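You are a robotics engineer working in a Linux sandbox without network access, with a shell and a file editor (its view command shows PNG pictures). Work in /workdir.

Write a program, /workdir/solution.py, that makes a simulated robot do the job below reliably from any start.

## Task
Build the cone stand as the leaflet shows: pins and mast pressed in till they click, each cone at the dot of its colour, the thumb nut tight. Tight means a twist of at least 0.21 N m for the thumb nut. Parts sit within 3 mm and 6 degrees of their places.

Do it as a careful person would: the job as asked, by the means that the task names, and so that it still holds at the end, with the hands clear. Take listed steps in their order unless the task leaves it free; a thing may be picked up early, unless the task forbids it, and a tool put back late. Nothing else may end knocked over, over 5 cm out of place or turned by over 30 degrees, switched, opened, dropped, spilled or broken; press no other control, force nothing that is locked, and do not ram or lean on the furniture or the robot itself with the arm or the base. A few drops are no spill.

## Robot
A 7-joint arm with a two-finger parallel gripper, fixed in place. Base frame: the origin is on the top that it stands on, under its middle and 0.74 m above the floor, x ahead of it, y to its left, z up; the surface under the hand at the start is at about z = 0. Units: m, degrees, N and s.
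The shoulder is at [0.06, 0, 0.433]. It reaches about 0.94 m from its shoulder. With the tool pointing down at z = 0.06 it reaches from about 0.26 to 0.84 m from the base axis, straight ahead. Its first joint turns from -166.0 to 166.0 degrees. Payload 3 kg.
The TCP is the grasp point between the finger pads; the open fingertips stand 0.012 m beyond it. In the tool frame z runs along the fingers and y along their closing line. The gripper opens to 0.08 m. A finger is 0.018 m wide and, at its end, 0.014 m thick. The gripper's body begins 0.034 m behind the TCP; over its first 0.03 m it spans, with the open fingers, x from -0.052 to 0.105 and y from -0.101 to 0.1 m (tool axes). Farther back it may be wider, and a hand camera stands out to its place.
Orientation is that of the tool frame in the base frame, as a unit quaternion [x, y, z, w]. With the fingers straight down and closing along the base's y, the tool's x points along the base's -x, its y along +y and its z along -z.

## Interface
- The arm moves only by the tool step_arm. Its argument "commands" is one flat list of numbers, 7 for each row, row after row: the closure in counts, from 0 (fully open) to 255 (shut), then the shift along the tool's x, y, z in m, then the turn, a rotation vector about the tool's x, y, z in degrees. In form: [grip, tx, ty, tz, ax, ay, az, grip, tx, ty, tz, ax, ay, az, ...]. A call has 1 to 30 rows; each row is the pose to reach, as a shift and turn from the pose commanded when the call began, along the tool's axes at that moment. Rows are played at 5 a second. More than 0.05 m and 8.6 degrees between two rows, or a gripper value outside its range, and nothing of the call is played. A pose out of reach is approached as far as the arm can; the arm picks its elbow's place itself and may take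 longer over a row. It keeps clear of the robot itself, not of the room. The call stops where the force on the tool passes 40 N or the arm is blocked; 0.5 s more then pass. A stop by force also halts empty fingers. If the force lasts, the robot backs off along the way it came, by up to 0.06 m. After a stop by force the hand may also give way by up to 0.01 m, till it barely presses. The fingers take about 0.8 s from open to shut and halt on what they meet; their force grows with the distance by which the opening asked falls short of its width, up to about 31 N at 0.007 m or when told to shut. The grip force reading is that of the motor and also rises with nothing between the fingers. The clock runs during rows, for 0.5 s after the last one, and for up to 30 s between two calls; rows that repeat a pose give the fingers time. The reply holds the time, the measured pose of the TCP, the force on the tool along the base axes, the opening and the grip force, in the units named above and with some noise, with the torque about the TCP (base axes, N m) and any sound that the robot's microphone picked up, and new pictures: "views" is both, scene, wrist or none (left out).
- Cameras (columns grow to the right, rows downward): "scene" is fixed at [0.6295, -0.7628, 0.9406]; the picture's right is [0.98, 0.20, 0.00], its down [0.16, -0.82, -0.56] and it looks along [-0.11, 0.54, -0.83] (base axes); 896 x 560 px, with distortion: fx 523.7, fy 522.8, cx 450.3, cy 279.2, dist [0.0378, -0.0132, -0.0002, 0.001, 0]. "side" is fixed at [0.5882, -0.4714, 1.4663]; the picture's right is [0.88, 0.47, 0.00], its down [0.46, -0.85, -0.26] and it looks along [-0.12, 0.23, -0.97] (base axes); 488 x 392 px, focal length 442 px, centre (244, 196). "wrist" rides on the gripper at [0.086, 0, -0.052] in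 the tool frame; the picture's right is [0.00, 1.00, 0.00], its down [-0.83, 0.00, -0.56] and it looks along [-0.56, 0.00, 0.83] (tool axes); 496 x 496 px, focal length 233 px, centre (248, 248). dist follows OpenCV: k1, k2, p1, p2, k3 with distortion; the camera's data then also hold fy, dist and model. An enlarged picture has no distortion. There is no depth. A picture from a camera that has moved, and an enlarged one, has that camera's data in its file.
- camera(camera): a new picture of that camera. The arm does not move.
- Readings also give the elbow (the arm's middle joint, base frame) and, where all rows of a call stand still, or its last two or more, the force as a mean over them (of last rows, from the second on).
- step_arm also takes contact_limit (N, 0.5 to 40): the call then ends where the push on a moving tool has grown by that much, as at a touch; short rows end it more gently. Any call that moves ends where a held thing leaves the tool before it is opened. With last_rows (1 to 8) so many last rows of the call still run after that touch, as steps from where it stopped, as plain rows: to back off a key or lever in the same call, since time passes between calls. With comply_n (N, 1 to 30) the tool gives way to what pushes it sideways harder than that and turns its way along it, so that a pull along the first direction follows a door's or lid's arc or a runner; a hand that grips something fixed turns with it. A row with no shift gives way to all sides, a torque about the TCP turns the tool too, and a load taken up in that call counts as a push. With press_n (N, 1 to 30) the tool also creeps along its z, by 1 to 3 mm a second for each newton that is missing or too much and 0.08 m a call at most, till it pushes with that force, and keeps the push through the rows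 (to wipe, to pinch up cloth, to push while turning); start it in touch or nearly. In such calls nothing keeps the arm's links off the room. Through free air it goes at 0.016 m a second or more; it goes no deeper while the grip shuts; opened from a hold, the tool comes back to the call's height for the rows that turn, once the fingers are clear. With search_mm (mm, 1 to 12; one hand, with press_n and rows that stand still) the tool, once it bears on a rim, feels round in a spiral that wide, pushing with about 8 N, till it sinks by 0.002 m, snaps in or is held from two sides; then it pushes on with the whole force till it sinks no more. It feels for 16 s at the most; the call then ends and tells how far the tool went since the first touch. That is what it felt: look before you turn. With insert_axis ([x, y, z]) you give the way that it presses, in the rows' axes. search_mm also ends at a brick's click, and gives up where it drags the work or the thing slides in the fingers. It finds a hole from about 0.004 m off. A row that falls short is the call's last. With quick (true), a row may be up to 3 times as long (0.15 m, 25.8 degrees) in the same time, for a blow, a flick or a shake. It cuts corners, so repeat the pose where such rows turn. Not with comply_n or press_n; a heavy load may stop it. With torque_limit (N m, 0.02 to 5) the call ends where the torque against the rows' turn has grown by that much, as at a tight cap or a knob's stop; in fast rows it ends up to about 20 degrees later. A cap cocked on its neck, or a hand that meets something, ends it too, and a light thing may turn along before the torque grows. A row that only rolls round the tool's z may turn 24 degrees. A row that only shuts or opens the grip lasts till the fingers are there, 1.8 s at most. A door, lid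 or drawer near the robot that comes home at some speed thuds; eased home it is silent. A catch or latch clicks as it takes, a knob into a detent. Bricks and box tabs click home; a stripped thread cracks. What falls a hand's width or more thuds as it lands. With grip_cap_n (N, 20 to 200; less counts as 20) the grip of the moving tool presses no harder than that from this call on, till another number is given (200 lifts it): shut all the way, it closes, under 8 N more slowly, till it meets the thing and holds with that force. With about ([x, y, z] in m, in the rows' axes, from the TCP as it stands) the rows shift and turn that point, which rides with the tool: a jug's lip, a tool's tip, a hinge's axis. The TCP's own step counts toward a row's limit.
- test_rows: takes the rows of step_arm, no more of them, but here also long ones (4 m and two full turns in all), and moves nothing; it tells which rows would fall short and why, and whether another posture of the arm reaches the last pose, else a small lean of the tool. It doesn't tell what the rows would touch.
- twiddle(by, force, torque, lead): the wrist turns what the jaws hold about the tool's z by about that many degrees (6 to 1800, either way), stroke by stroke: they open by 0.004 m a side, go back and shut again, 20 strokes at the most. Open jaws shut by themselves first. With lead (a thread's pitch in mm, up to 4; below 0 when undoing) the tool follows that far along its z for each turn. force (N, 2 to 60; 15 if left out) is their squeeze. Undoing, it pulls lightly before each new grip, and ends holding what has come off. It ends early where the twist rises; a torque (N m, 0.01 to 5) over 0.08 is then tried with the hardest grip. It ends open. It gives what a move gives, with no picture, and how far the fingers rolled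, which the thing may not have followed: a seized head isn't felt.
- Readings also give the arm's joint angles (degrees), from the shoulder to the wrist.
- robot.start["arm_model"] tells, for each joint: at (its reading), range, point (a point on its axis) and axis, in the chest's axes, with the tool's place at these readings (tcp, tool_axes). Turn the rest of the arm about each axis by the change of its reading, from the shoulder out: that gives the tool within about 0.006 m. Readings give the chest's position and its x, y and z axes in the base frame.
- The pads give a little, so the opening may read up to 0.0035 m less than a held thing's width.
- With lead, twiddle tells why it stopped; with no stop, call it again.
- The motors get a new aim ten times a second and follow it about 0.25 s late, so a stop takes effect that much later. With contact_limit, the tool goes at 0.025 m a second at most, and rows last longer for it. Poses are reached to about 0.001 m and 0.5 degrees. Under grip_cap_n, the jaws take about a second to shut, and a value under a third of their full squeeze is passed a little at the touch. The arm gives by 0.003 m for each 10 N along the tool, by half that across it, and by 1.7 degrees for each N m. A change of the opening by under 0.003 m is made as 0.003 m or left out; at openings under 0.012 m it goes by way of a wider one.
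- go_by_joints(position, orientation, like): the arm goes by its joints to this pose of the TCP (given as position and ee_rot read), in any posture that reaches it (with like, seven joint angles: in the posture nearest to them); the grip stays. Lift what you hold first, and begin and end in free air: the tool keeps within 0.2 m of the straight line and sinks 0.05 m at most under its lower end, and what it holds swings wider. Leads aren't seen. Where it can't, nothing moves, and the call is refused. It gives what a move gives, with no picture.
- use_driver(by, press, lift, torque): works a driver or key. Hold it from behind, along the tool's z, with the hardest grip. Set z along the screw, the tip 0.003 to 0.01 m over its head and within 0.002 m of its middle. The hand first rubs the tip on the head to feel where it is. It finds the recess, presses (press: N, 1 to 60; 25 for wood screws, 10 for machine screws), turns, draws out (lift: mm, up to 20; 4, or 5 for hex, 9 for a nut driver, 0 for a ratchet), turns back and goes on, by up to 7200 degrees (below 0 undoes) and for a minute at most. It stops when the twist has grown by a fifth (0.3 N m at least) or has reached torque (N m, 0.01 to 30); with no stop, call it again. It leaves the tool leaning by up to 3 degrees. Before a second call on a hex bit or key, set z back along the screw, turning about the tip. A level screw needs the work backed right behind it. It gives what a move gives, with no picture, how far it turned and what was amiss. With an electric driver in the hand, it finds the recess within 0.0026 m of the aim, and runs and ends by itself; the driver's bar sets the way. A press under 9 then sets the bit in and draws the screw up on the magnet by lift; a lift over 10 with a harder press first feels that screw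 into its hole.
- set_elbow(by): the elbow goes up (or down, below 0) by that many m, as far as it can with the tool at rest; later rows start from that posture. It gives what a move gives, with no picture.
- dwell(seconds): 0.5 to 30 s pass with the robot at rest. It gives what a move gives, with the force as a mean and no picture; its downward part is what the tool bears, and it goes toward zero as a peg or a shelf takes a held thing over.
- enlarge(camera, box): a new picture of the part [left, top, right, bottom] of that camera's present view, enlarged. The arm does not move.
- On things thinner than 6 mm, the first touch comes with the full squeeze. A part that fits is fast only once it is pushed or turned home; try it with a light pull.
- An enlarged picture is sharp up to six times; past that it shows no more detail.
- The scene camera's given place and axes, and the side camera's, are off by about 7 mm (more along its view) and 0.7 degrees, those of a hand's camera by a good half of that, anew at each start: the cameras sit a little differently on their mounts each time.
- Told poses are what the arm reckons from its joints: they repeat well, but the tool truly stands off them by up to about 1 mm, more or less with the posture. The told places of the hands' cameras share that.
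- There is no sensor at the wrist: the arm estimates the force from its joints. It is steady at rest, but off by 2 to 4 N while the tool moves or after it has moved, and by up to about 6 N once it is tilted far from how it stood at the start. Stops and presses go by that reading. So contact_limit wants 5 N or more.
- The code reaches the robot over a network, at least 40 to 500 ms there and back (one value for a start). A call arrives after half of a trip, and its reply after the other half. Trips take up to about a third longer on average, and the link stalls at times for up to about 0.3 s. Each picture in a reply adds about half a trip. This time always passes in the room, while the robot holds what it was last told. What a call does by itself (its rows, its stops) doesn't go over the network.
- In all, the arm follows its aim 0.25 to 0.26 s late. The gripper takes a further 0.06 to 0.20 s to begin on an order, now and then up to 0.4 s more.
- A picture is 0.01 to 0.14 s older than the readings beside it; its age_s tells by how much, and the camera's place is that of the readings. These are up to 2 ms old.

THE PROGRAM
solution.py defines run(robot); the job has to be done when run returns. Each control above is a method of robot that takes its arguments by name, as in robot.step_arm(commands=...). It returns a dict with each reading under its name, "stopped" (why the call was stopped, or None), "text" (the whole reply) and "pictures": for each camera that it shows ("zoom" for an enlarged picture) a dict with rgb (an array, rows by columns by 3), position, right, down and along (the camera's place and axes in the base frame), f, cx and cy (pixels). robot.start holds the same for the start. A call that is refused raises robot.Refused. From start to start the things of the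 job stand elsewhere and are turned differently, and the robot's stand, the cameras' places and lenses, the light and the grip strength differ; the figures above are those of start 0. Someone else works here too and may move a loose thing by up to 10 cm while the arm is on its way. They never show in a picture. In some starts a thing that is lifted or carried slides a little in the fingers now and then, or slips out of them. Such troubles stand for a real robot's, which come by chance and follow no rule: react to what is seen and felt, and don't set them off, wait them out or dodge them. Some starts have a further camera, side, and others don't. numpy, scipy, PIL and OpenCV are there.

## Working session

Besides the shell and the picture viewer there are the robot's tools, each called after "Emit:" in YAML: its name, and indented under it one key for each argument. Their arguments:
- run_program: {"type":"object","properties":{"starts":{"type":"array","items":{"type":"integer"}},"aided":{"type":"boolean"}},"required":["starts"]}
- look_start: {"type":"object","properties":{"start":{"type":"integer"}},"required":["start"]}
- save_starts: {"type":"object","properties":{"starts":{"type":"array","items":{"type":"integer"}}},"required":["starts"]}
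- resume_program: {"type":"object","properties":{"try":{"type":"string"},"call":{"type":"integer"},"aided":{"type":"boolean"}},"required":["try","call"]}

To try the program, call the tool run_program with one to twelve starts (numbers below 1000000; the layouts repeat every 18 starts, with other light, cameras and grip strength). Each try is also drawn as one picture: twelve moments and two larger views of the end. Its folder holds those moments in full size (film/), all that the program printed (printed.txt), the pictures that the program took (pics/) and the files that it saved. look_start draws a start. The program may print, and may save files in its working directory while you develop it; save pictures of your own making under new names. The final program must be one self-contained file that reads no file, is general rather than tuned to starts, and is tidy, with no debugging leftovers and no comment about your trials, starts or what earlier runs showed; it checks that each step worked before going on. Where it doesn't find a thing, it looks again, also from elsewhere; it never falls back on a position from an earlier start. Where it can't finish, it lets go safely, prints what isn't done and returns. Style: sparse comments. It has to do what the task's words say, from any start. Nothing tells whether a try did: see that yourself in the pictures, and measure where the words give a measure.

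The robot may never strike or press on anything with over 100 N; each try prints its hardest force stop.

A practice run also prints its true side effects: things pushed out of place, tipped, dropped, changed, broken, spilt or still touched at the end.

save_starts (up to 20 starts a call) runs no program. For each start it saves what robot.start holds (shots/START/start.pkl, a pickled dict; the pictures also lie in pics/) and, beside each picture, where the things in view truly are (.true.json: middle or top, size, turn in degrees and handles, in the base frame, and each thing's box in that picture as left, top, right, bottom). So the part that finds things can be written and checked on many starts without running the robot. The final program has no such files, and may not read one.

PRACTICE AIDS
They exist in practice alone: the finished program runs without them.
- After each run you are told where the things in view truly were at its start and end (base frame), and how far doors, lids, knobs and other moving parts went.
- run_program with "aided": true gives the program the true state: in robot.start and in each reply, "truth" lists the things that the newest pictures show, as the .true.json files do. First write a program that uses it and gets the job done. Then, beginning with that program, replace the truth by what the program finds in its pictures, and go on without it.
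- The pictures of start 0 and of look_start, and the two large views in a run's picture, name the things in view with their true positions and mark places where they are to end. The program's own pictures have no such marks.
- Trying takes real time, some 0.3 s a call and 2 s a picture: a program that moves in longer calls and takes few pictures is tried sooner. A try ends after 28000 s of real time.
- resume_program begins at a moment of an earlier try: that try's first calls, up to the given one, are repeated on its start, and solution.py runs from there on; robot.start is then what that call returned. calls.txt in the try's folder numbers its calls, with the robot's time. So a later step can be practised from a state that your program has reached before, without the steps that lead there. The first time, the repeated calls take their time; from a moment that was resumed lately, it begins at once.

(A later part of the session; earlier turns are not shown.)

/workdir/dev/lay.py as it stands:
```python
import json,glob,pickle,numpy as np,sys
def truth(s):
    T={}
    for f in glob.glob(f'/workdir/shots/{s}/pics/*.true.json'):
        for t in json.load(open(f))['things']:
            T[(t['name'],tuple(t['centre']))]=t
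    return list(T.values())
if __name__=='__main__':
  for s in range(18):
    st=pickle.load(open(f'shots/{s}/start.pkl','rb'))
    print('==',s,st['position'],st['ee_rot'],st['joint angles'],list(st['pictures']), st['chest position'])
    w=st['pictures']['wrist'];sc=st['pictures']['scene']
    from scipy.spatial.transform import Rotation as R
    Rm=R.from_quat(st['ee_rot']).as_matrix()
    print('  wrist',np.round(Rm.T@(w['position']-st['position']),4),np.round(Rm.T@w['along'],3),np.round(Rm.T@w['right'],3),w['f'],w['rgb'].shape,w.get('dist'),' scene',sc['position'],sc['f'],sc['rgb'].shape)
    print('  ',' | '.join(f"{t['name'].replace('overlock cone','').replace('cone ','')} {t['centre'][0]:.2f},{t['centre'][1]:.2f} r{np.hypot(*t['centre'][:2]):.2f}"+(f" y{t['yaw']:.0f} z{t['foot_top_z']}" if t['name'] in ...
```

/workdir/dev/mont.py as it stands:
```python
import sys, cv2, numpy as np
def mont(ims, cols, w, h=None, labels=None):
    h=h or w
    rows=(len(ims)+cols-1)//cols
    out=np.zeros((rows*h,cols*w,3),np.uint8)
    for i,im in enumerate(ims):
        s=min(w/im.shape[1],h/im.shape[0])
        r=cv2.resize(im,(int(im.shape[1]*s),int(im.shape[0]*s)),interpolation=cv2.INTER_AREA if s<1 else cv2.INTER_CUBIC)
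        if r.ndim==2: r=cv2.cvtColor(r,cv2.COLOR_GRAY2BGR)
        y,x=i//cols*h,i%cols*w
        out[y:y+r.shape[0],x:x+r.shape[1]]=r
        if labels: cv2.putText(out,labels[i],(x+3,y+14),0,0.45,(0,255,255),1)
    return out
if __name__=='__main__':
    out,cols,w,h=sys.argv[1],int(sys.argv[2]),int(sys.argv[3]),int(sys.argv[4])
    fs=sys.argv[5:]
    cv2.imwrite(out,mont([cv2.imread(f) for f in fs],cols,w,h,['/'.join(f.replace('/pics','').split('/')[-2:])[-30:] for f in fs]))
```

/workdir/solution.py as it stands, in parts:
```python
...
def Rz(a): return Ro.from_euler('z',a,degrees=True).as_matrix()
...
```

```bash
cd /workdir
cat > /tmp/a.py <<'E'
import sys; sys.path.insert(0,'dev')
from mont import *
ims=[cv2.imread(f'shots/{s}/pics/000_wrist.png')[290:] for s in range(12)]
for im in ims:
    im[37,:]=(0,255,0); im[:,150]=(0,255,0); im[:,346]=(0,255,0)
cv2.imwrite('v/a.png',mont(ims,3,496,206))
E
python /tmp/a.py
```

```text
(no output)
```

View /workdir/v/a.png

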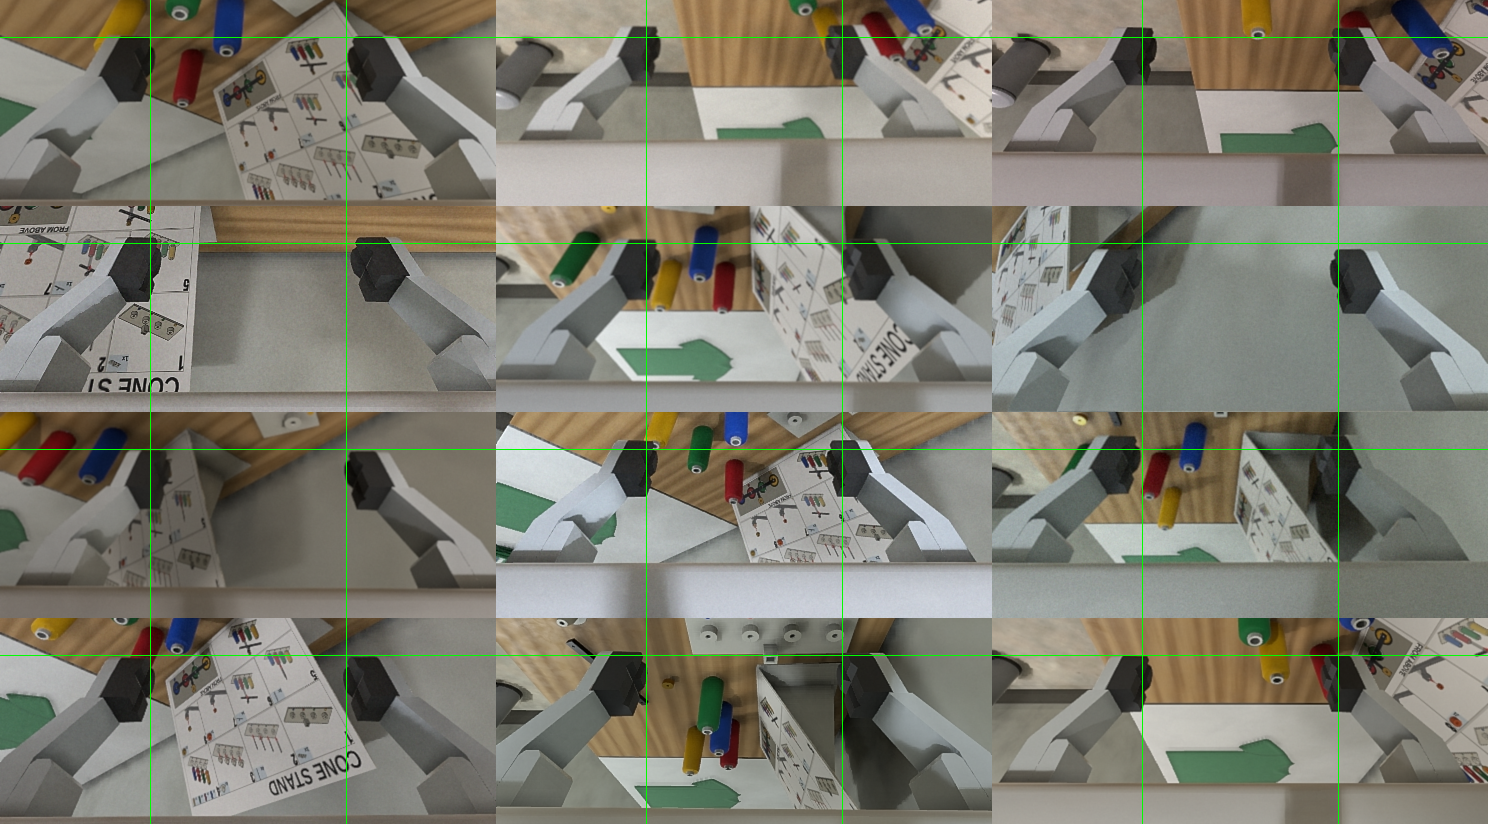

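```bash
cd /workdir; mkdir -p src; cat > src/00_head.py <<'E'
"""Builds the cone stand: pins, seats, cones, mast, thread guide, washer, thumb nut."""
import itertools

import cv2
import numpy as np
from scipy import ndimage
from scipy.optimize import least_squares
from scipy.spatial.transform import Rotation

MM = 0.001
X, Y, Z = np.eye(3)
DOWN = np.diag([-1.0, 1.0, -1.0])


class Trouble(Exception):
    """A step did not work out."""


# ---------------------------------------------------------------- geometry

def norm(v):
    return np.linalg.norm(v, axis=-1)


def unit(v):
    v = np.asarray(v, float)
    return v / np.maximum(norm(v), 1e-12)[..., None]


def turn(axis, degrees):
    return Rotation.from_rotvec(np.multiply.outer(degrees, axis), degrees=True).as_matrix()


def heading(degrees):
    a = np.radians(degrees)
    return np.stack([np.cos(a), np.sin(a), 0 * a], -1)


def azimuth(v):
    return np.degrees(np.arctan2(v[..., 1], v[..., 0]))


def wrap(degrees, period=360):
    return (degrees + period / 2) % period - period / 2


def angle_between(a, b):
    return np.degrees(np.arctan2(norm(np.cross(a, b)), np.sum(a * b, -1)))


def frame(p=(0, 0, 0), rot=np.eye(3)):
    p, rot = np.asarray(p, float), np.asarray(rot, float)
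    t = np.zeros(np.broadcast_shapes(p.shape[:-1], rot.shape[:-2]) + (4, 4))
    t[..., :3, :3], t[..., :3, 3], t[..., 3, 3] = rot, p, 1
    return t


def pos(t):
    return t[..., :3, 3]


def rot(t):
    return t[..., :3, :3]


def inv(t):
    return np.linalg.inv(t)


def apply(t, points):
    return np.asarray(points, float) @ rot(t).T + pos(t)


def shifted(t, by):
    return frame(pos(t) + by, rot(t))


def upright(x, y, z=0.0, yaw=0.0):
    return frame((x, y, z), turn(Z, yaw))


def yaw_of(t):
    return azimuth(t[..., :3, 0])


def tilt_of(t):
    return angle_between(t[..., :3, 2], Z)


def rotvec(r):
    return Rotation.from_matrix(r).as_rotvec(degrees=True)


def twist(v):
    """The frame shifted by v[:3] in mm and turned by v[3:] in degrees."""
    v = np.asarray(v, float)
    return frame(v[..., :3] * MM, Rotation.from_rotvec(v[..., 3:], degrees=True).as_matrix())


def between(a, b, shares):
    shares = np.asarray(shares, float)
    return frame(pos(a) + shares[..., None] * (pos(b) - pos(a)),
                 rot(a) @ turn(rotvec(rot(a).T @ rot(b)), shares))


def swing(a, b):
    """The shortest rotation that takes direction a to direction b."""
    return turn(unit(np.cross(a, b)), angle_between(a, b))

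E
cat > src/10_kin.py <<'E'

# ---------------------------------------------------------------- the arm's kinematics and shape

SHOULDER = np.array([0.06, 0.0, 0.433])
LINKS = [(0.06, 0.433, 0), (0, 0, -90), (0, 0.316, 90), (0.0825, 0, 90),
         (-0.0825, 0.384, -90), (0, 0, 90), (0.088, 0, 90)]
FLANGE = frame((0, 0, 0.207), turn(Z, 135))
JOINT_SIGN = np.array([1, 1, 1, -1, 1, -1, 1])
JOINT_ZERO = np.array([0, 0, 0, 0, 0, 180, 45])
JOINT_LOW = np.array([-164, -99, -164, 27, -164, -33, -209])
JOINT_HIGH = np.array([164, 99, 164, 174, 164, 179, 119])
CAMERA_MOUNT = frame((0.0862, -0.0008, -0.0511), turn(Y, -34.2) @ turn(Z, 90))

# Balls (x, y, z, radius in mm) that cover each link.
LINK_BALLS = {
    2: [(0, 0, -140, 60), (0, 0, -80, 60), (40, 20, -30, 60), (82, 55, 0, 57)],
    3: [(0, 0, 0, 58), (0, 0, 55, 57), (-45, 35, 25, 58), (-82, 90, 0, 58)],
    4: [(0, 0, -240, 57), (0, 20, -190, 55), (0, 65, -140, 38), (0, 85, -95, 34),
        (0, 90, -55, 40), (0, 80, 0, 54), (0, 35, 0, 56)],
    5: [(0, 0, 8, 54), (45, 5, 8, 54), (88, 40, 0, 50), (88, 0, 5, 52), (88, -35, 0, 48)],
    6: [(0, 0, 65, 47), (0, 0, 88, 47), (25, 50, 82, 26), (50, 25, 82, 26),
        (45, 68, 86, 21), (68, 45, 86, 21)],
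}
PALM_BALLS = MM * np.array(
    [(x, y, -44, 10) for x in (-9, 9) for y in np.linspace(-91, 91, 19)]
    + [(0, y, -60, 22) for y in np.linspace(-82, 82, 11)]
    + [(0, y, -82, 26) for y in np.linspace(-80, 80, 9)]
    + [(0, y, -104, 30) for y in np.linspace(-76, 76, 7)]
    + [(x, y, z, 10) for x in (-13, 13) for y in (-93, 93) for z in (-60, -76, -92)]
    + [(0, 88, -125, 18)]
    + [(-42, y, z, 13) for y in (-9, 9) for z in (-60, -81)]
    + [(94, 0, -64, 22), (70, 0, -77, 12), (54, 0, -85, 12), (38, 0, -92, 12)])


def finger_balls(opening):
    one = [(-3, 7, 4, 7), (3, 7, 4, 7), (-3, 7, -4, 7), (3, 7, -4, 7),
           (0, 13, -16, 10), (0, 16, -28, 11)]
    return MM * np.array([(x, side * (y + opening / 2 / MM), z, r)
                          for side in (-1, 1) for x, y, z, r in one])


def link_frames(joints):
    """Frames of the seven links and the tool, for any array of joint readings."""
    angles = np.radians(np.asarray(joints, float) * JOINT_SIGN + JOINT_ZERO)
    t, frames = np.eye(4), []
    for i, (a, d, alpha) in enumerate(LINKS):
        c, s = np.cos(angles[..., i]), np.sin(angles[..., i])
        spin = np.zeros(c.shape + (4, 4)) + frame((0, 0, d))
        spin[..., 0, 0], spin[..., 0, 1], spin[..., 1, 0], spin[..., 1, 1] = c, -s, s, c
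        t = t @ frame((a, 0, 0), turn(X, alpha)) @ spin
        frames.append(t)
    return frames + [t @ FLANGE]


def postures(tool, last):
    """Both wrist branches that reach the tool poses with the given last joint; NaN if none."""
    shape = np.broadcast_shapes(tool.shape[:-2], np.shape(last))
    t7 = np.broadcast_to(tool @ inv(FLANGE), shape + (4, 4)).reshape(-1, 4, 4)
    q7 = np.broadcast_to(last, shape).ravel() + JOINT_ZERO[6]
    r6 = rot(t7) @ turn(Z, -q7) @ turn(X, -90)
    v = np.einsum('nij,ni->nj', r6, SHOULDER - pos(t7) + 0.088 * r6[:, :, 0])
    upper, fore = np.hypot(0.0825, 0.316), np.hypot(0.0825, 0.384)
    cosine = (upper ** 2 + fore ** 2 - np.sum(v * v, 1)) / (2 * upper * fore)
    q4 = (np.arccos(np.clip(cosine, -1, 1)) - np.pi
          - np.arctan2(0.0825, 0.316) - np.arctan2(0.0825, 0.384))
    dx = 0.0825 - 0.0825 * np.cos(q4) - 0.316 * np.sin(q4)
    dy = 0.0825 * np.sin(q4) - 0.316 * np.cos(q4) - 0.384
    sine = v[:, 2] / dx
    first = np.arcsin(np.clip(sine, -1, 1))
    found = []
    for q5 in (first, np.where(first > 0, np.pi, -np.pi) - first):
        q6 = np.arctan2(dy, dx * np.cos(q5)) - np.arctan2(v[:, 1], v[:, 0])
        d4, d5, d6 = np.degrees([q4, q5, q6])
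        r3 = (r6 @ turn(Z, -d6) @ turn(X, -90) @ turn(Z, -d5) @ turn(X, 90)
              @ turn(Z, -d4) @ turn(X, -90))
        side = np.where(r3[:, 2, 0] <= 0, 1, -1)
        q1 = np.arctan2(side * r3[:, 1, 2], side * r3[:, 0, 2])
        q2 = side * np.arccos(np.clip(r3[:, 2, 2], -1, 1))
        q3 = np.arctan2(side * r3[:, 2, 1], -side * r3[:, 2, 0])
        q = np.stack([*np.degrees([q1, q2, q3]), d4, d5, (d6 + 60) % 360 - 60, q7], -1)
        q = (q - JOINT_ZERO) * JOINT_SIGN
        q[(abs(cosine) > 1) | (abs(sine) > 1) | (joint_room(q) < 0)] = np.nan
        found.append(q.reshape(shape + (7,)))
    return np.stack(found, -2)


def joint_room(joints):
    return np.minimum(joints - JOINT_LOW, JOINT_HIGH - joints).min(-1)


def awkwardness(joints):
    room = np.minimum(joints - JOINT_LOW, JOINT_HIGH - joints)
    near_limit = np.clip(1 - room / [25, 20, 25, 12, 25, 20, 30], 0, 1) ** 2
    cost = (joints[..., 2] / 45) ** 2 + (joints[..., 4] / 110) ** 2 + 4 * near_limit.sum(-1)
    return np.nan_to_num(cost, nan=np.inf)


def easy_posture(tools):
    """The least awkward posture for each tool pose, and its awkwardness."""
    tools = np.asarray(tools).reshape(-1, 4, 4)
    last = np.tile(np.arange(JOINT_LOW[6] + 4.0, JOINT_HIGH[6], 8), (len(tools), 1))
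    rows = np.arange(len(tools))
    for span in (7, 1, 0):
        found = postures(tools[:, None], last).reshape(len(tools), -1, 7)
        best = found[rows, awkwardness(found).argmin(1)]
        last = np.nan_to_num(best[:, 6:]) + np.linspace(-span, span, 9)
    return best, awkwardness(best)


def follow(joints, tools, rounds=5):
    """The postures that the arm glides into on its way to nearby poses; NaN where it can't."""
    q = np.nan_to_num(joints)
    for _ in range(rounds):
        frames = link_frames(q)
        miss = np.concatenate([pos(tools) - pos(frames[7]), 0.3 * np.radians(
            rotvec(rot(tools) @ np.swapaxes(rot(frames[7]), 1, 2)))], 1)
        jac = np.stack([np.concatenate([np.cross(f[:, :3, 2], pos(frames[7]) - pos(f)),
                                        0.3 * f[:, :3, 2]], 1) for f in frames[:7]], 2)
        back = np.swapaxes(jac, 1, 2)
        step = back @ np.linalg.solve(jac @ back + 1e-4 * np.eye(6), miss[..., None])
        q = np.clip(q + np.clip(np.degrees(step[..., 0]), -20, 20), JOINT_LOW + 1, JOINT_HIGH - 1)
    q[(norm(miss) > MM) | np.isnan(joints).any(1)] = np.nan
    return q


def placed_balls(frames, balls):
    centres = balls[:, :3] @ np.swapaxes(rot(frames), -1, -2) + pos(frames)[..., None, :]
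    return centres, balls[:, 3]


def arm_balls(joints):
    frames = link_frames(joints)
    parts = [placed_balls(frames[i], MM * np.array(b)) for i, b in LINK_BALLS.items()]
    return np.concatenate([c for c, _ in parts], -2), np.concatenate([r for _, r in parts])


class Solid:
    """A box, or a cylinder round its z, that the robot has to keep off."""

    def __init__(self, pose, half, is_round=False):
        self.pose, self.half, self.is_round = pose, np.asarray(half, float), is_round

    def moved(self, pose):
        return Solid(pose @ self.pose, self.half, self.is_round)

    def distance(self, points):
        d = abs((points - pos(self.pose)) @ rot(self.pose))
        if self.is_round:
            d = [np.hypot(d[..., 0], d[..., 1]) - self.half[0], d[..., 2] - self.half[2]]
        else:
            d = [d[..., i] - self.half[i] for i in range(3)]
        outside = np.sqrt(sum(np.maximum(e, 0) ** 2 for e in d))
        return outside + np.minimum(np.maximum.reduce(d), 0)


def box(x0, x1, y0, y1, z0, z1):
    low, high = MM * np.array([x0, y0, z0]), MM * np.array([x1, y1, z1])
    return Solid(frame((low + high) / 2), (high - low) / 2)


def post(radius, z0, z1, x=0, y=0):
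    return Solid(frame(MM * np.array([x, y, (z0 + z1) / 2])),
                 MM * np.array([radius, radius, (z1 - z0) / 2]), True)


ROBOT_STAND = [box(-205, 152, -132, 222, 72, 101), post(45, 100, 1500, -155, 180),
               post(115, 0, 75)]
ROBOT_TRUNK = [post(90, 100, 240, 50), post(125, 240, 500, 60)]


def gaps(centres, radii, solids, reach=0.06):
    """For each set of balls, its least distance to the solids, up to reach."""
    least = np.full(len(centres), reach)
    middle = centres.mean(1)
    size = (norm(centres - middle[:, None]) + radii).max(1)
    for solid in solids:
        near = solid.distance(middle) - size < least
        if near.any():
            least[near] = np.minimum(least[near], (solid.distance(centres[near]) - radii).min(1))
    return least

E
cat > /tmp/a.py <<'E'
exec(open('src/00_head.py').read()+open('src/10_kin.py').read())
import pickle,time
np.set_printoptions(precision=4,suppress=True,linewidth=150)
for s in range(0,18,3):
    st=pickle.load(open(f'shots/{s}/start.pkl','rb'))
    q=np.array(st['joint angles']);T=link_frames(q)[7]
    Tt=frame(st['position'],Rotation.from_quat(st['ee_rot']).as_matrix())
    w=st['pictures']['wrist'];C=frame(w['position'],np.array([w['right'],w['down'],w['along']]).T)
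    print(pos(T)-st['position'],rotvec(rot(inv(Tt)@T)),postures(T,q[6])[0]-q, pos(inv(Tt@CAMERA_MOUNT)@C),rotvec(rot(inv(Tt@CAMERA_MOUNT)@C)))
q=np.array([-109.1, 52.8, 76.7, 136.5, -124.5, 69.9, 118.4]);T=link_frames(q)[7];print(pos(T),postures(T,q[6]),easy_posture(T))
t=time.time();Ts=frame([0.5,0.1,0.1],turn(Z,np.linspace(0,360,1000))@DOWN@turn(Y,20));q,c=easy_posture(Ts);print(time.time()-t);print(q[::100],c[::100])
t=time.time();q2=follow(q,shifted(Ts,[0,0,-0.08]));print(time.time()-t,q2[::200])
t=time.time();g=gaps(*arm_balls(q),ROBOT_STAND*5);g=gaps(*placed_balls(Ts,PALM_BALLS),ROBOT_STAND*5,1.0);print(time.time()-t)
E
python /tmp/a.py
```

```text
[-0.0006 -0.0001  0.    ] [0.0095 0.0097 0.1145] [-0. -0.  0.  0. -0. -0.  0.] [ 0.0002  0.     -0.0002] [-0.0129 -0.069   0.1218]
[-0.0002  0.0002 -0.0004] [-0.0839  0.0719 -0.0016] [-0.  0.  0. -0. -0.  0.  0.] [-0.0001 -0.0001  0.0003] [-0.0781  0.0087  0.1259]
[ 0.     -0.0002 -0.    ] [-0.0159 -0.0293 -0.0086] [ 0. -0. -0.  0. -0. -0.  0.] [-0.0001 -0.      0.0002] [-0.0528 -0.0287  0.0308]
[-0.0003  0.     -0.0005] [-0.002   0.1078  0.0117] [ 0. -0. -0.  0. -0.  0. -0.] [-0.      0.     -0.0001] [ 0.0572 -0.0115  0.0031]
[ 0.0002  0.0006 -0.0005] [-0.0947  0.034   0.0538] [ 0.  0. -0. -0. -0. -0.  0.] [0.0001 0.0001 0.0001] [ 0.0158 -0.0189  0.0272]
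[ 0.0002  0.0002 -0.0001] [0.0017 0.0174 0.0407] [ 0.  0. -0.  0. -0. -0.  0.] [-0.0002 -0.0003  0.0001] [-0.0447 -0.0595 -0.0192]
[ 0.4993 -0.3611  0.2501] [[  35.4725   57.9624  -78.7028  136.5     -55.5     -17.9645  118.4   ]
 [-109.1      52.8      76.7     136.5    -124.5      69.9     118.4   ]] (array([[ 27.2105,  43.69  , -50.1465, 137.6105,  50.5525, -17.2528,  16.    ]]), array([1.6339]))
0.1258525848388672
[[  10.9439   31.2552    0.8836  129.6697    5.6604   38.8213    6.75  ]
 [  16.2732   31.0513   -1.7527  130.2662  -10.2532   37.8427  -12.25  ]
 [  20.0791   29.7567   -4.3807  134.1899  -28.8483   30.7981  -29.25  ]
 [  20.5809   28.703    -7.1961  138.0346  -54.7636   20.3545  -41.    ]
 [  51.5175   36.1693  -24.2009  146.5189   30.3736   -9.0004 -142.    ]
 [  23.7561   33.1813   -7.1368  150.6389    5.8213  -22.7647 -167.5   ]
 [   2.7937   33.5751   -0.6196  148.0883  -32.3075  -21.5792 -181.75  ]
 [  10.4093   28.8377    5.4054  137.829    80.5674   14.3317   43.75  ]
 [   4.2633   28.9041    6.8038  137.2381   45.5721   23.4576   38.5   ]
 [   6.4839   30.1945    3.4935  132.8121   22.8177   33.438    24.5   ]] [0.003  0.0102 0.0783 0.2734 0.3655 0.9814 0.8561 0.5509 0.1945 0.0491]
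0.013406753540039062 [[nan nan nan nan nan nan nan]
 [nan nan nan nan nan nan nan]
 [nan nan nan nan nan nan nan]
 [nan nan nan nan nan nan nan]
 [nan nan nan nan nan nan nan]]
0.020972013473510742
```

```bash
cd /workdir; sed -i 's/0.3 \* f\[:, :3, 2\]\], 1) for f in frames\[:7\]\], 2)$/0.3 * f[:, :3, 2]], 1) for f in frames[:7]], 2) * JOINT_SIGN/' src/10_kin.py; python /tmp/a.py | tail -7
cat > src/20_view.py <<'E'

# ---------------------------------------------------------------- pictures

WOOD = np.log([150.0, 112.0, 68.0])


class View:
    """A picture with its camera. Colours are balanced by the gain of that camera."""

    def __init__(self, picture, correction=np.eye(4), gain=np.zeros(3), tool=None, opening=0.08):
        self.f, self.centre = picture['f'], np.array([picture['cx'], picture['cy']]) - 0.5
        self.rgb = np.asarray(picture['rgb'], np.uint8)
        if picture.get('dist') is not None:
            ideal = np.array([[self.f, 0, self.centre[0]], [0, self.f, self.centre[1]], [0, 0, 1]])
            real = ideal.copy()
            real[1, 1] = picture.get('fy', self.f)
            self.rgb = cv2.undistort(self.rgb, real, np.array(picture['dist'], float), None, ideal)
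        self.size = np.array(self.rgb.shape[1::-1])
        axes = np.array([picture[k] for k in ('right', 'down', 'along')], float).T
        self.told = frame(picture['position'], Rotation.from_matrix(axes).as_matrix())
        self.pose = self.told @ correction
        self.gain, self.tool, self.opening = gain, tool, opening
        self.kept = {}

    @property
    def eye(self):
        return pos(self.pose)

    def depth(self, points):
        return (points - self.eye) @ self.pose[:3, 2]

    def project(self, points):
        local = (points - self.eye) @ rot(self.pose)
        return self.centre + self.f * local[..., :2] / np.maximum(local[..., 2:], 1e-4)

    def rays(self, pixels):
        flat = (np.asarray(pixels, float) - self.centre) / self.f
        return unit(flat @ rot(self.pose)[:, :2].T + self.pose[:3, 2])

    def on_level(self, pixels, height):
        rays = self.rays(pixels)
        return self.eye + rays * ((height - self.eye[2]) / np.minimum(rays[..., 2:], -1e-3))

    def within(self, pixels, margin=0):
        return np.all((pixels >= margin) & (pixels <= self.size - 1 - margin), -1)

    def sees(self, points, margin=0):
        pixels = self.project(points)
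        return self.within(pixels, margin) & ~lookup(self.hand(), pixels)

    def hand(self):
        """The pixels that the robot's own hand may cover."""
        if 'hand' not in self.kept:
            mask = np.zeros(self.rgb.shape[:2], np.uint8)
            if self.tool is not None:
                balls = np.vstack([finger_balls(self.opening), PALM_BALLS[:38]])
                centres, radii = placed_balls(self.tool, balls)
                sizes = self.f * (radii + 4 * MM) / self.depth(centres)
                for pixel, size in zip(self.project(centres), sizes):
                    cv2.circle(mask, tuple(int(c) for c in pixel), int(size), 1, -1)
            self.kept['hand'] = mask > 0
        return self.kept['hand']

    def logs(self, blur=1.0):
        if blur not in self.kept:
            smooth = cv2.GaussianBlur(self.rgb.astype(np.float32), (0, 0), blur)
            self.kept[blur] = np.log(smooth * np.exp(self.gain).astype(np.float32) + 2)
        return self.kept[blur]

    def tones(self):
        """Redness, yellowness and lightness; the last is zero for the bench's wood."""
        r, g, b = np.moveaxis(self.logs(), 2, 0)
        return r - g, g - b, np.maximum(np.maximum(r, g), b) - WOOD[0]

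    def balance(self):
        """The gain that gives the bench its usual colour, or None with too little of it in view."""
        red, yellow, light = self.tones()
        grid = np.stack(np.meshgrid(*map(np.arange, self.size)), -1)
        wood = ((norm(self.on_level(grid, 0)) < 1.0) & (abs(red - 0.32) < 0.22)
                & (abs(yellow - 0.55) < 0.3) & (red + yellow > 0.48) & (light > -1.2))
        return WOOD - np.median(self.logs()[wood], 0) + self.gain if wood.mean() > 0.03 else None


def lookup(image, pixels):
    cols = np.clip(np.rint(pixels[..., 0]), 0, image.shape[1] - 1).astype(int)
    rows = np.clip(np.rint(pixels[..., 1]), 0, image.shape[0] - 1).astype(int)
    return image[rows, cols]

E
cat > dev/lib.py <<'E'
import glob,sys,json,pickle,time,os
sys.path.insert(0,'/workdir/dev')
exec(compile(''.join(open(f).read() for f in sorted(glob.glob('/workdir/src/*.py'))),'/workdir/dev/_all.py','exec'))
open('/workdir/dev/_all.py','w').write(''.join(open(f).read() for f in sorted(glob.glob('/workdir/src/*.py'))))
np.set_printoptions(precision=4,suppress=True,linewidth=170)
from lay import truth
from mont import mont
def start(s): return pickle.load(open(f'/workdir/shots/{s}/start.pkl','rb'))
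def save(name,ims,cols,w,h=None,labels=None): cv2.imwrite(f'/workdir/v/{name}.png',mont([np.ascontiguousarray(i[...,::-1]) if i.ndim==3 else i for i in ims],cols,w,h,labels))
SHOTS=sorted(int(s) for s in os.listdir('/workdir/shots'))
E
cat > /tmp/a.py <<'E'
exec(open('dev/lib.py').read())
ims=[]
g=np.arange(-1.3,1.3,0.01);G=np.stack([*np.meshgrid(g,g),np.zeros((len(g),len(g)))],-1)
for s in SHOTS:
    st=start(s)
    v=View(st['pictures']['scene']);gain=v.balance();v=View(st['pictures']['scene'],gain=gain)
    w=View(st['pictures']['wrist']).balance()
    r,y,l=v.tones();wood=(abs(r-0.3)<0.15)&(abs(y-0.5)<0.2)&(l>-1.2)
    px=v.project(G);m=lookup(wood,px)&v.within(px)
    m=ndimage.binary_opening(m,iterations=2);lab,n=ndimage.label(m);big=lab==np.bincount(lab[m]).argmax()
    rect=cv2.minAreaRect(G[big][:,:2].astype(np.float32))
    print(s,gain,w,np.round(rect[0],2),np.round(rect[1],2))
    im=lookup(v.rgb,px)*v.within(px)[...,None];im=im.astype(np.uint8);im[m,2]=255;im[big,1]=255;ims.append(im[::-1])
save('a',ims,7,260)
E
python /tmp/a.py
```

```text
 [   6.4839   30.1945    3.4935  132.8121   22.8177   33.438    24.5   ]] [0.003  0.0102 0.0783 0.2734 0.3655 0.9814 0.8561 0.5509 0.1945 0.0491]
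0.014381647109985352 [[  10.7704   43.9289    1.1685  124.253     6.0892   31.5737    6.0086]
 [  21.4312   43.19     -6.2305  128.0253  -31.5848   23.6669  -25.0047]
 [  40.4618   49.6151  -13.2562  138.6224   29.8668  -17.2062 -141.0017]
 [   8.0473   49.4063   -4.3013  139.9932  -27.5355  -29.7266 -184.0646]
 [   1.4391   43.1557   10.2063  129.9661   50.9265   16.5456   30.7287]]
0.02235126495361328
0 [0.166  0.1197 0.0072] [ 0.1476  0.0993 -0.006 ] [ 0.47 -0.42] [0.57 1.42]
1 [0.279  0.2025 0.0917] [ 0.0409 -0.0037 -0.0958] [0.54 0.24] [1.22 0.78]
2 [0.3077 0.2706 0.1796] [0.2509 0.2395 0.1413] [0.51 0.26] [1.26 0.8 ]
3 [ 0.151   0.0749 -0.0535] [0.2358 0.1681 0.0315] [ 0.16 -0.44] [1.26 0.81]
4 [0.2055 0.1543 0.0069] [ 0.1939  0.112  -0.0295] [0.38 0.17] [0.79 1.11]
5 [0.4118 0.3624 0.2846] [ 0.0732 -0.0359 -0.1835] [ 0.52 -0.19] [0.81 1.27]
6 [0.3568 0.3057 0.2076] [0.3934 0.3527 0.263 ] [ 0.55 -0.14] [0.8  1.26]
7 [ 0.2239  0.1255 -0.0494] [ 0.0542 -0.0323 -0.172 ] [ 0.5  -0.18] [0.79 1.24]
8 [ 0.014  -0.0621 -0.1744] [0.2831 0.1718 0.0571] [0.49 0.2 ] [0.8  1.25]
9 [0.3035 0.2394 0.0852] [0.2429 0.1762 0.0441] [ 0.42 -0.13] [0.8  1.14]
10 [0.1978 0.135  0.0307] [0.216  0.1325 0.0288] [0.4  0.28] [0.78 1.14]
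11 [0.2495 0.1718 0.0868] [ 0.0714  0.0199 -0.084 ] [0.46 0.19] [0.8  1.22]
12 [ 0.0652  0.0059 -0.1394] [-0.0201 -0.0864 -0.1987] [ 0.32 -0.32] [0.8  1.22]AttributeError: 'NoneType' object has no attribute 'exp'

The above exception was the direct cause of the following exception:

Traceback (most recent call last):
  File "/tmp/a.py", line 8, in <module>
    r,y,l=v.tones();wood=(abs(r-0.3)<0.15)&(abs(y-0.5)<0.2)&(l>-1.2)
          ~~~~~~~^^
  File "/workdir/dev/_all.py", line 362, in tones
    r, g, b = np.moveaxis(self.logs(), 2, 0)
                          ~~~~~~~~~^^
  File "/workdir/dev/_all.py", line 357, in logs
    self.kept[blur] = np.log(smooth * np.exp(self.gain).astype(np.float32) + 2)
                                      ~~~~~~^^^^^^^^^^^
TypeError: loop of ufunc does not support argument 0 of type NoneType which has no callable exp method
```

View /workdir/v/a.png

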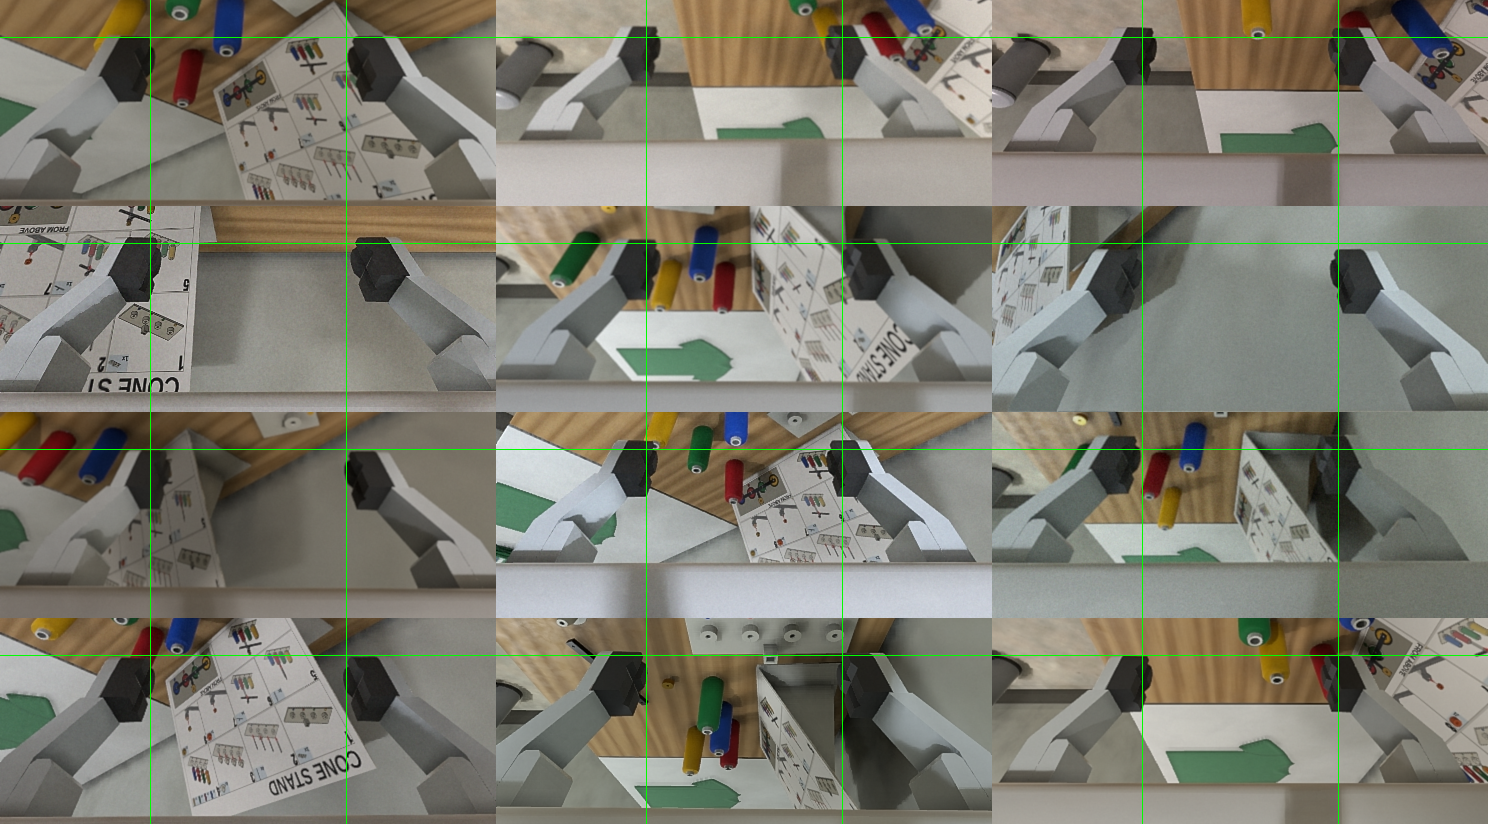

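```bash
cd /workdir; cat > /tmp/b.py <<'E'
exec(open('dev/lib.py').read())
rng=np.random.default_rng(0)
for s in SHOTS:
    st=start(s);T=truth(s);b=[t for t in T if t['name']=='cone stand base'][0];B=upright(*b['centre'][:2],0.008,b['yaw'])
    pb=apply(B,rng.uniform([-.15,-.05,0],[.15,.05,0],(300,3)))
    g=[t for t in T if t['name']=='thread guide'][0]
    pw=np.array(g['centre'])*[1,1,0]+rng.uniform([-.15,-.15,0],[.15,.15,0],(600,3))
    out=''
    for c in('scene','side','wrist'):
        v=View(st['pictures'][c]);t=np.stack(v.tones(),-1)
        for p in(pw,pb):
            px=v.project(p);ok=v.within(px)&((px[:,1]<315)|(c!='wrist'))
            out+=(' %5.2f %5.2f %5.2f'%tuple(np.median(lookup(t,px[ok]),0)) if ok.sum()>50 else ' '*18)+' ;'
        out+='|'
    print('%5d'%s,out)
E
python /tmp/b.py
```

```text
    0   0.20  0.32 -0.16 ;  0.03  0.08 -0.21 ;|  0.02  0.07 -0.26 ;  0.02  0.07 -0.21 ;|  0.23  0.39 -0.20 ;  0.03  0.10 -0.20 ;|
    1   0.21  0.38 -0.34 ;  0.00  0.07 -0.12 ;| -0.02 -0.01 -0.27 ; -0.00  0.04 -0.17 ;|  0.24  0.40 -0.19 ;  0.03  0.08  0.08 ;|
    2   0.26  0.41 -0.43 ;  0.04  0.08 -0.21 ;|  0.02  0.01 -0.25 ;  0.03  0.05 -0.24 ;|  0.28  0.41 -0.31 ;                   ;|
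    3   0.20  0.34 -0.20 ; -0.00  0.06 -0.14 ;|  0.21  0.37 -0.20 ;  0.00  0.06 -0.16 ;|  0.21  0.35 -0.30 ;  0.01  0.05 -0.14 ;|
    4   0.23  0.30 -0.22 ;  0.03  0.04 -0.18 ;|  0.24  0.34 -0.17 ;  0.04  0.05 -0.12 ;|  0.15  0.22 -0.12 ;  0.00  0.05 -0.07 ;|
    5   0.21  0.38 -0.33 ;  0.01  0.08 -0.45 ;|  0.17  0.35 -0.02 ; -0.03  0.05 -0.10 ;|                   ; -0.04  0.02 -0.06 ;|
    6   0.23  0.38 -0.56 ;  0.02  0.08 -0.23 ;|  0.23  0.38 -0.33 ;  0.03  0.09 -0.13 ;|  0.24  0.40 -0.56 ;  0.04  0.09 -0.19 ;|
    7   0.16  0.26  0.02 ; -0.02  0.01 -0.14 ;|  0.16  0.28  0.01 ; -0.02  0.03 -0.16 ;|  0.18  0.33  0.02 ; -0.01  0.05 -0.12 ;|
    8   0.21  0.37 -0.12 ;  0.01  0.05  0.10 ;|  0.16  0.33  0.02 ; -0.04  0.02  0.25 ;|  0.10  0.22 -0.20 ; -0.04  0.06 -0.04 ;|
    9   0.20  0.26 -0.25 ;  0.02  0.04 -0.29 ;| -0.01  0.02 -0.27 ; -0.01  0.02 -0.37 ;|  0.21  0.32 -0.20 ;  0.01  0.05 -0.20 ;|
   10   0.21  0.34 -0.08 ;  0.02  0.08 -0.08 ;|  0.24  0.41 -0.14 ;  0.03  0.09 -0.11 ;|  0.13  0.24 -0.03 ; -0.02  0.07 -0.21 ;|
   11   0.17  0.32 -0.16 ;  0.00  0.11 -0.14 ;|  0.20  0.37 -0.06 ;  0.03  0.07  0.16 ;|  0.21  0.36 -0.18 ;  0.03  0.11 -0.15 ;|
   12   0.18  0.27  0.09 ;  0.02  0.04  0.17 ;|  0.21  0.35  0.10 ;  0.02  0.02  0.27 ;|  0.20  0.37  0.04 ;  0.02  0.07  0.15 ;|
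   13   0.11  0.20 -0.26 ; -0.06 -0.01 -0.21 ;|  0.15  0.27 -0.34 ; -0.04  0.03 -0.21 ;|  0.12  0.28 -0.38 ; -0.08 -0.01 -0.21 ;|
   14   0.23  0.41 -0.13 ;  0.03  0.11 -0.10 ;|  0.21  0.33  0.00 ;  0.03  0.07 -0.06 ;|  0.19  0.29 -0.09 ;  0.02  0.08 -0.12 ;|
   15   0.19  0.33 -0.25 ; -0.00  0.04  0.10 ;|  0.22  0.37 -0.31 ;  0.01  0.04  0.04 ;|  0.14  0.24 -0.24 ; -0.02  0.03  0.08 ;|
   16   0.22  0.40 -0.36 ;  0.01  0.11 -0.32 ;|  0.23  0.39 -0.36 ;  0.03  0.11 -0.37 ;|  0.23  0.39 -0.29 ;  0.03  0.10 -0.24 ;|
   17   0.22  0.46 -0.46 ;  0.01  0.13 -0.08 ;|  0.24  0.40 -0.35 ;  0.04  0.08 -0.01 ;|  0.21  0.32 -0.42 ;  0.05  0.11 -0.15 ;|
   18   0.18  0.31 -0.22 ; -0.00  0.06 -0.27 ;|  0.23  0.36 -0.13 ;  0.05  0.10 -0.19 ;|                   ;  0.01  0.08 -0.35 ;|
   19   0.21  0.37 -0.30 ;  0.01  0.07 -0.16 ;|  0.14  0.33 -0.34 ; -0.05  0.04 -0.16 ;|  0.21  0.40 -0.38 ;  0.01  0.07 -0.23 ;|
   20   0.21  0.36 -0.41 ;  0.00  0.03 -0.11 ;|  0.19  0.29 -0.29 ; -0.01 -0.00  0.02 ;|  0.21  0.33 -0.60 ;                   ;|
   21   0.26  0.37 -0.15 ;  0.06  0.08 -0.18 ;|  0.29  0.41 -0.14 ;  0.08  0.11 -0.20 ;|                   ; -0.03  0.05 -0.37 ;|
   31   0.20  0.35 -0.35 ;  0.02  0.11 -0.32 ;|  0.20  0.35 -0.45 ;  0.01  0.10 -0.41 ;|  0.22  0.33 -0.52 ;  0.02  0.07 -0.46 ;|
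   39   0.22  0.34 -0.17 ;  0.05  0.11 -0.22 ;|  0.20  0.34 -0.19 ; -0.00  0.08 -0.28 ;|  0.21  0.37 -0.48 ; -0.01  0.07 -0.33 ;|
   49   0.21  0.37 -0.14 ;  0.01  0.08 -0.13 ;|  0.21  0.38 -0.24 ;  0.00  0.08 -0.18 ;|                   ;                   ;|
 1003   0.28  0.38 -0.19 ;  0.08  0.11 -0.12 ;|  0.25  0.43 -0.30 ;  0.05  0.12 -0.19 ;|  0.24  0.34 -0.24 ;  0.05  0.09 -0.10 ;|
 5000   0.21  0.32 -0.26 ;  0.01  0.04 -0.25 ;|  0.16  0.24 -0.24 ; -0.03 -0.01 -0.17 ;|  0.22  0.34 -0.27 ;  0.02  0.06 -0.20 ;|
77777   0.23  0.44 -0.22 ;  0.03  0.12 -0.02 ;|  0.20  0.41 -0.16 ; -0.00  0.09  0.03 ;|  0.12  0.21  0.01 ;  0.00  0.09  0.03 ;|
```

```bash
cd /workdir; python - <<'E'
s=open('src/20_view.py').read()
s=s.replace("WOOD = np.log([150.0, 112.0, 68.0])","WOOD = np.log([150.0, 120.0, 84.0])")
a=s.index("        wood = ((norm(self.on_level");b=s.index("def lookup")
s=s[:a]+'''        warmth = red + yellow
        wood = ((norm(self.on_level(grid, 0)) < 1.0) & (light > -1.2)
                & (warmth > min(np.percentile(warmth[light > -1.2], 10), 0.1) + 0.33))
        return WOOD - np.median(self.logs()[wood], 0) + self.gain if wood.any() else self.gain

    def wood(self):
        red, yellow, light = self.tones()
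        return (abs(red - 0.25) < 0.13) & (abs(yellow - 0.42) < 0.2) & (light > -1.3)


'''+s[b:]
s=s.replace("The gain that gives the bench its usual colour, or None with too little of it in view.","The gain that gives the bench its usual colour.")
open('src/20_view.py','w').write(s)
E
cat > src/50_arm.py <<'E'

# ---------------------------------------------------------------- moving

OPEN = 0.08


class Arm:
    """The robot's controls in terms of poses, with its latest readings."""

    def __init__(self, robot):
        self.robot = robot
        self.correction, self.gain = np.eye(4), np.zeros(3)
        self.read(robot.start)
        self.aim, self.asked = self.tool, self.opening

    def read(self, reply):
        self.reply = reply
        self.tool = frame(reply['position'], Rotation.from_quat(reply['ee_rot']).as_matrix())
        self.joints = np.array(reply['joint angles'], float)
        self.opening = reply['opening']
        self.force = np.array(reply.get('mean force', reply['wrist_force']), float)

    def call(self, control, **arguments):
        try:
            self.read(getattr(self.robot, control)(**arguments))
        except self.robot.Refused as refusal:
            raise Trouble(f'{control} was refused: {refusal}') from None
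        return self.reply['stopped']

    def play(self, poses, **options):
        """Plays the poses as rows; returns why it was stopped, if it was."""
        closure = float(np.clip(255 * (1 - self.asked / OPEN), 0, 255))
        for first in range(0, len(poses), 30):
            batch = np.array(poses[first:first + 30])
            steps = inv(self.aim) @ batch
            rows = np.column_stack([np.full(len(batch), closure), pos(steps), rotvec(rot(steps))])
            stopped = self.call('step_arm', commands=rows.ravel().tolist(), **options)
            astray = norm(pos(self.tool) - pos(batch[-1])) > 10 * MM
            self.aim = self.tool if stopped or astray or 'press_n' in options else batch[-1]
            if stopped:
                return stopped
        return None

    def line(self, *goals, step=0.03, rest=1, **options):
        poses = [self.aim]
        for goal in goals:
            way = inv(poses[-1]) @ goal
            count = int(max(norm(pos(way)) / step, norm(rotvec(rot(way))) / 7)) + 1
            poses += list(between(poses[-1], goal, np.arange(1, count + 1) / count))
        return self.play(poses[1:] + poses[-1:] * rest, **options)

    def grip(self, opening, **options):
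        self.asked = opening
        self.play([self.aim] * 2, **options)

    def jump(self, joints):
        goal = link_frames(joints)[7]
        stopped = self.call('go_by_joints', position=pos(goal).tolist(), like=joints.tolist(),
                            orientation=Rotation.from_matrix(rot(goal)).as_quat().tolist())
        self.aim = self.tool if stopped else goal
        return stopped

    def view(self, picture):
        return View(picture, self.correction, self.gain, self.tool, self.opening)

    def look(self):
        return self.view(self.robot.camera(camera='wrist')['pictures']['wrist'])

    def enlarged(self, left, top, side):
        corners = [int(left), int(top), int(left + side), int(top + side)]
        return self.robot.enlarge(camera='wrist', box=corners)['pictures']['zoom']

    def panorama(self):
        """A sharp picture of all that lies ahead of the fingers, put together from six."""
        side = self.robot.start['pictures']['wrist']['rgb'].shape[1] // 3
        tiles = [[self.enlarged(col * side, row * side, side) for col in range(3)] for row in range(2)]
        whole = np.vstack([np.hstack([tile['rgb'] for tile in row]) for row in tiles])
        return self.view({**tiles[0][0], 'rgb': whole})


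def looking_at(target, eye, yaw, above_centre=18):
    """Tool poses that put the camera at the eye, with the target ahead of the fingers."""
    along = unit(target - eye)
    right = unit(np.cross(heading(yaw), along))
    along = np.broadcast_to(along, right.shape)
    axes = np.stack([right, np.cross(along, right), along], -1) @ turn(X, -above_centre)
    return frame(eye, axes) @ inv(CAMERA_MOUNT)

E
cat > dev/x_survey.py <<'E'
import pickle
def run(robot):
    arm=Arm(robot)
    g=np.arange(-1.3,1.3,0.01);G=np.stack([*np.meshgrid(g,g),np.zeros((len(g),len(g)))],-1)
    arm.line(shifted(arm.aim,Z*(0.42-arm.aim[2,3])))
    pic=robot.camera(camera='scene')['pictures']['scene']
    m=0
    for p in (robot.start['pictures']['scene'],pic):
        v=View(p,gain=View(p).balance());px=v.project(G);m=m|(lookup(v.wood(),px)&v.within(px))
    m=ndimage.binary_opening(m,iterations=2);lab,n=ndimage.label(m);big=lab==np.bincount(lab[m]).argmax()
    c,s,a=cv2.minAreaRect(G[big][:,:2].astype(np.float32))
    c=np.array([*c,0]);u=heading(a if s[0]>s[1] else a+90);u*=np.sign(u@c);w=np.cross(Z,u);w*=np.sign(w@c)
    print(c,s,u)
    out=[v]
    for a,b in [(-0.33,0.08),(-0.2,-0.18),(0.05,0.08),(0.3,-0.08)]:
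        t=c+a*u+b*w
        off=np.array(list(itertools.product(np.arange(-.2,.21,.05),np.arange(-.2,.21,.05),[0.5],[-40,-20,0,20,40])))
        T=looking_at(t,t+off[:,:3],azimuth(t-SHOULDER)+off[:,3])
        q,cost=easy_posture(T)
        ok=(gaps(*placed_balls(T,PALM_BALLS),ROBOT_TRUNK)>0.04)&((pos(T)-c)@w<0.22)&(np.hypot(*(pos(T)-SHOULDER)[:,:2].T)>0.33)
        cost=cost+20*norm(off[:,:2])+abs(off[:,3])/50+1e3*~ok
        i=cost.argmin()
        arm.jump(q[i]);arm.play([arm.aim])
        print(off[i],np.round(q[i]),np.round(arm.joints-q[i],1),np.round((pos(arm.tool)-pos(T[i]))/MM,1))
        out.append(arm.panorama());out.append(arm.look())
    for v in out: v.kept={}
    pickle.dump([v.__dict__ for v in out],open('views.pkl','wb'))
E
cat > dev/build.sh <<'E'
#!/bin/bash
cd /workdir; cat src/*.py "$@" > solution.py; python -m py_compile solution.py; wc -l solution.py; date
E
chmod +x dev/build.sh; dev/build.sh dev/x_survey.py
sed -i 's/r,y,l=v.tones();wood=.*/wood=v.wood()/; s/print(s,gain,w,/print(s,/' /tmp/a.py; python /tmp/a.py | paste - - - -
```

```text
498 solution.py
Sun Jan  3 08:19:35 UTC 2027
0 [ 0.49 -0.44] [0.54 1.39]	1 [0.54 0.25] [1.22 0.78]	2 [0.52 0.26] [1.25 0.8 ]	3 [ 0.17 -0.51] [1.13 0.8 ]
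4 [0.39 0.18] [0.78 1.1 ]	5 [ 0.52 -0.18] [0.8  1.27]	6 [ 0.54 -0.15] [0.79 1.26]	7 [ 0.5  -0.19] [0.78 1.24]
8 [0.5 0.2] [0.78 1.24]	9 [ 0.42 -0.13] [0.8  1.14]	10 [0.4  0.28] [0.77 1.14]	11 [0.47 0.19] [1.21 0.79]
12 [ 0.32 -0.32] [0.79 1.22]	13 [ 0.24 -0.42] [1.25 0.79]	14 [0.49 0.25] [0.83 1.31]	15 [0.43 0.29] [0.77 1.14]
16 [0.5  0.23] [1.25 0.8 ]	17 [0.49 0.22] [0.79 1.26]	18 [ 0.49 -0.23] [0.8  1.27]	19 [0.44 0.3 ] [0.79 1.12]
20 [0.52 0.29] [0.79 1.24]	21 [ 0.18 -0.45] [1.26 0.79]	31 [ 0.25 -0.4 ] [1.18 0.78]	39 [ 0.19 -0.44] [1.28 0.8 ]
49 [ 0.23 -0.38] [1.29 0.81]	1003 [ 0.15 -0.43] [0.75 1.33]	5000 [0.51 0.25] [0.8  1.25]	77777 [0.48 0.21] [0.8  1.28]
```

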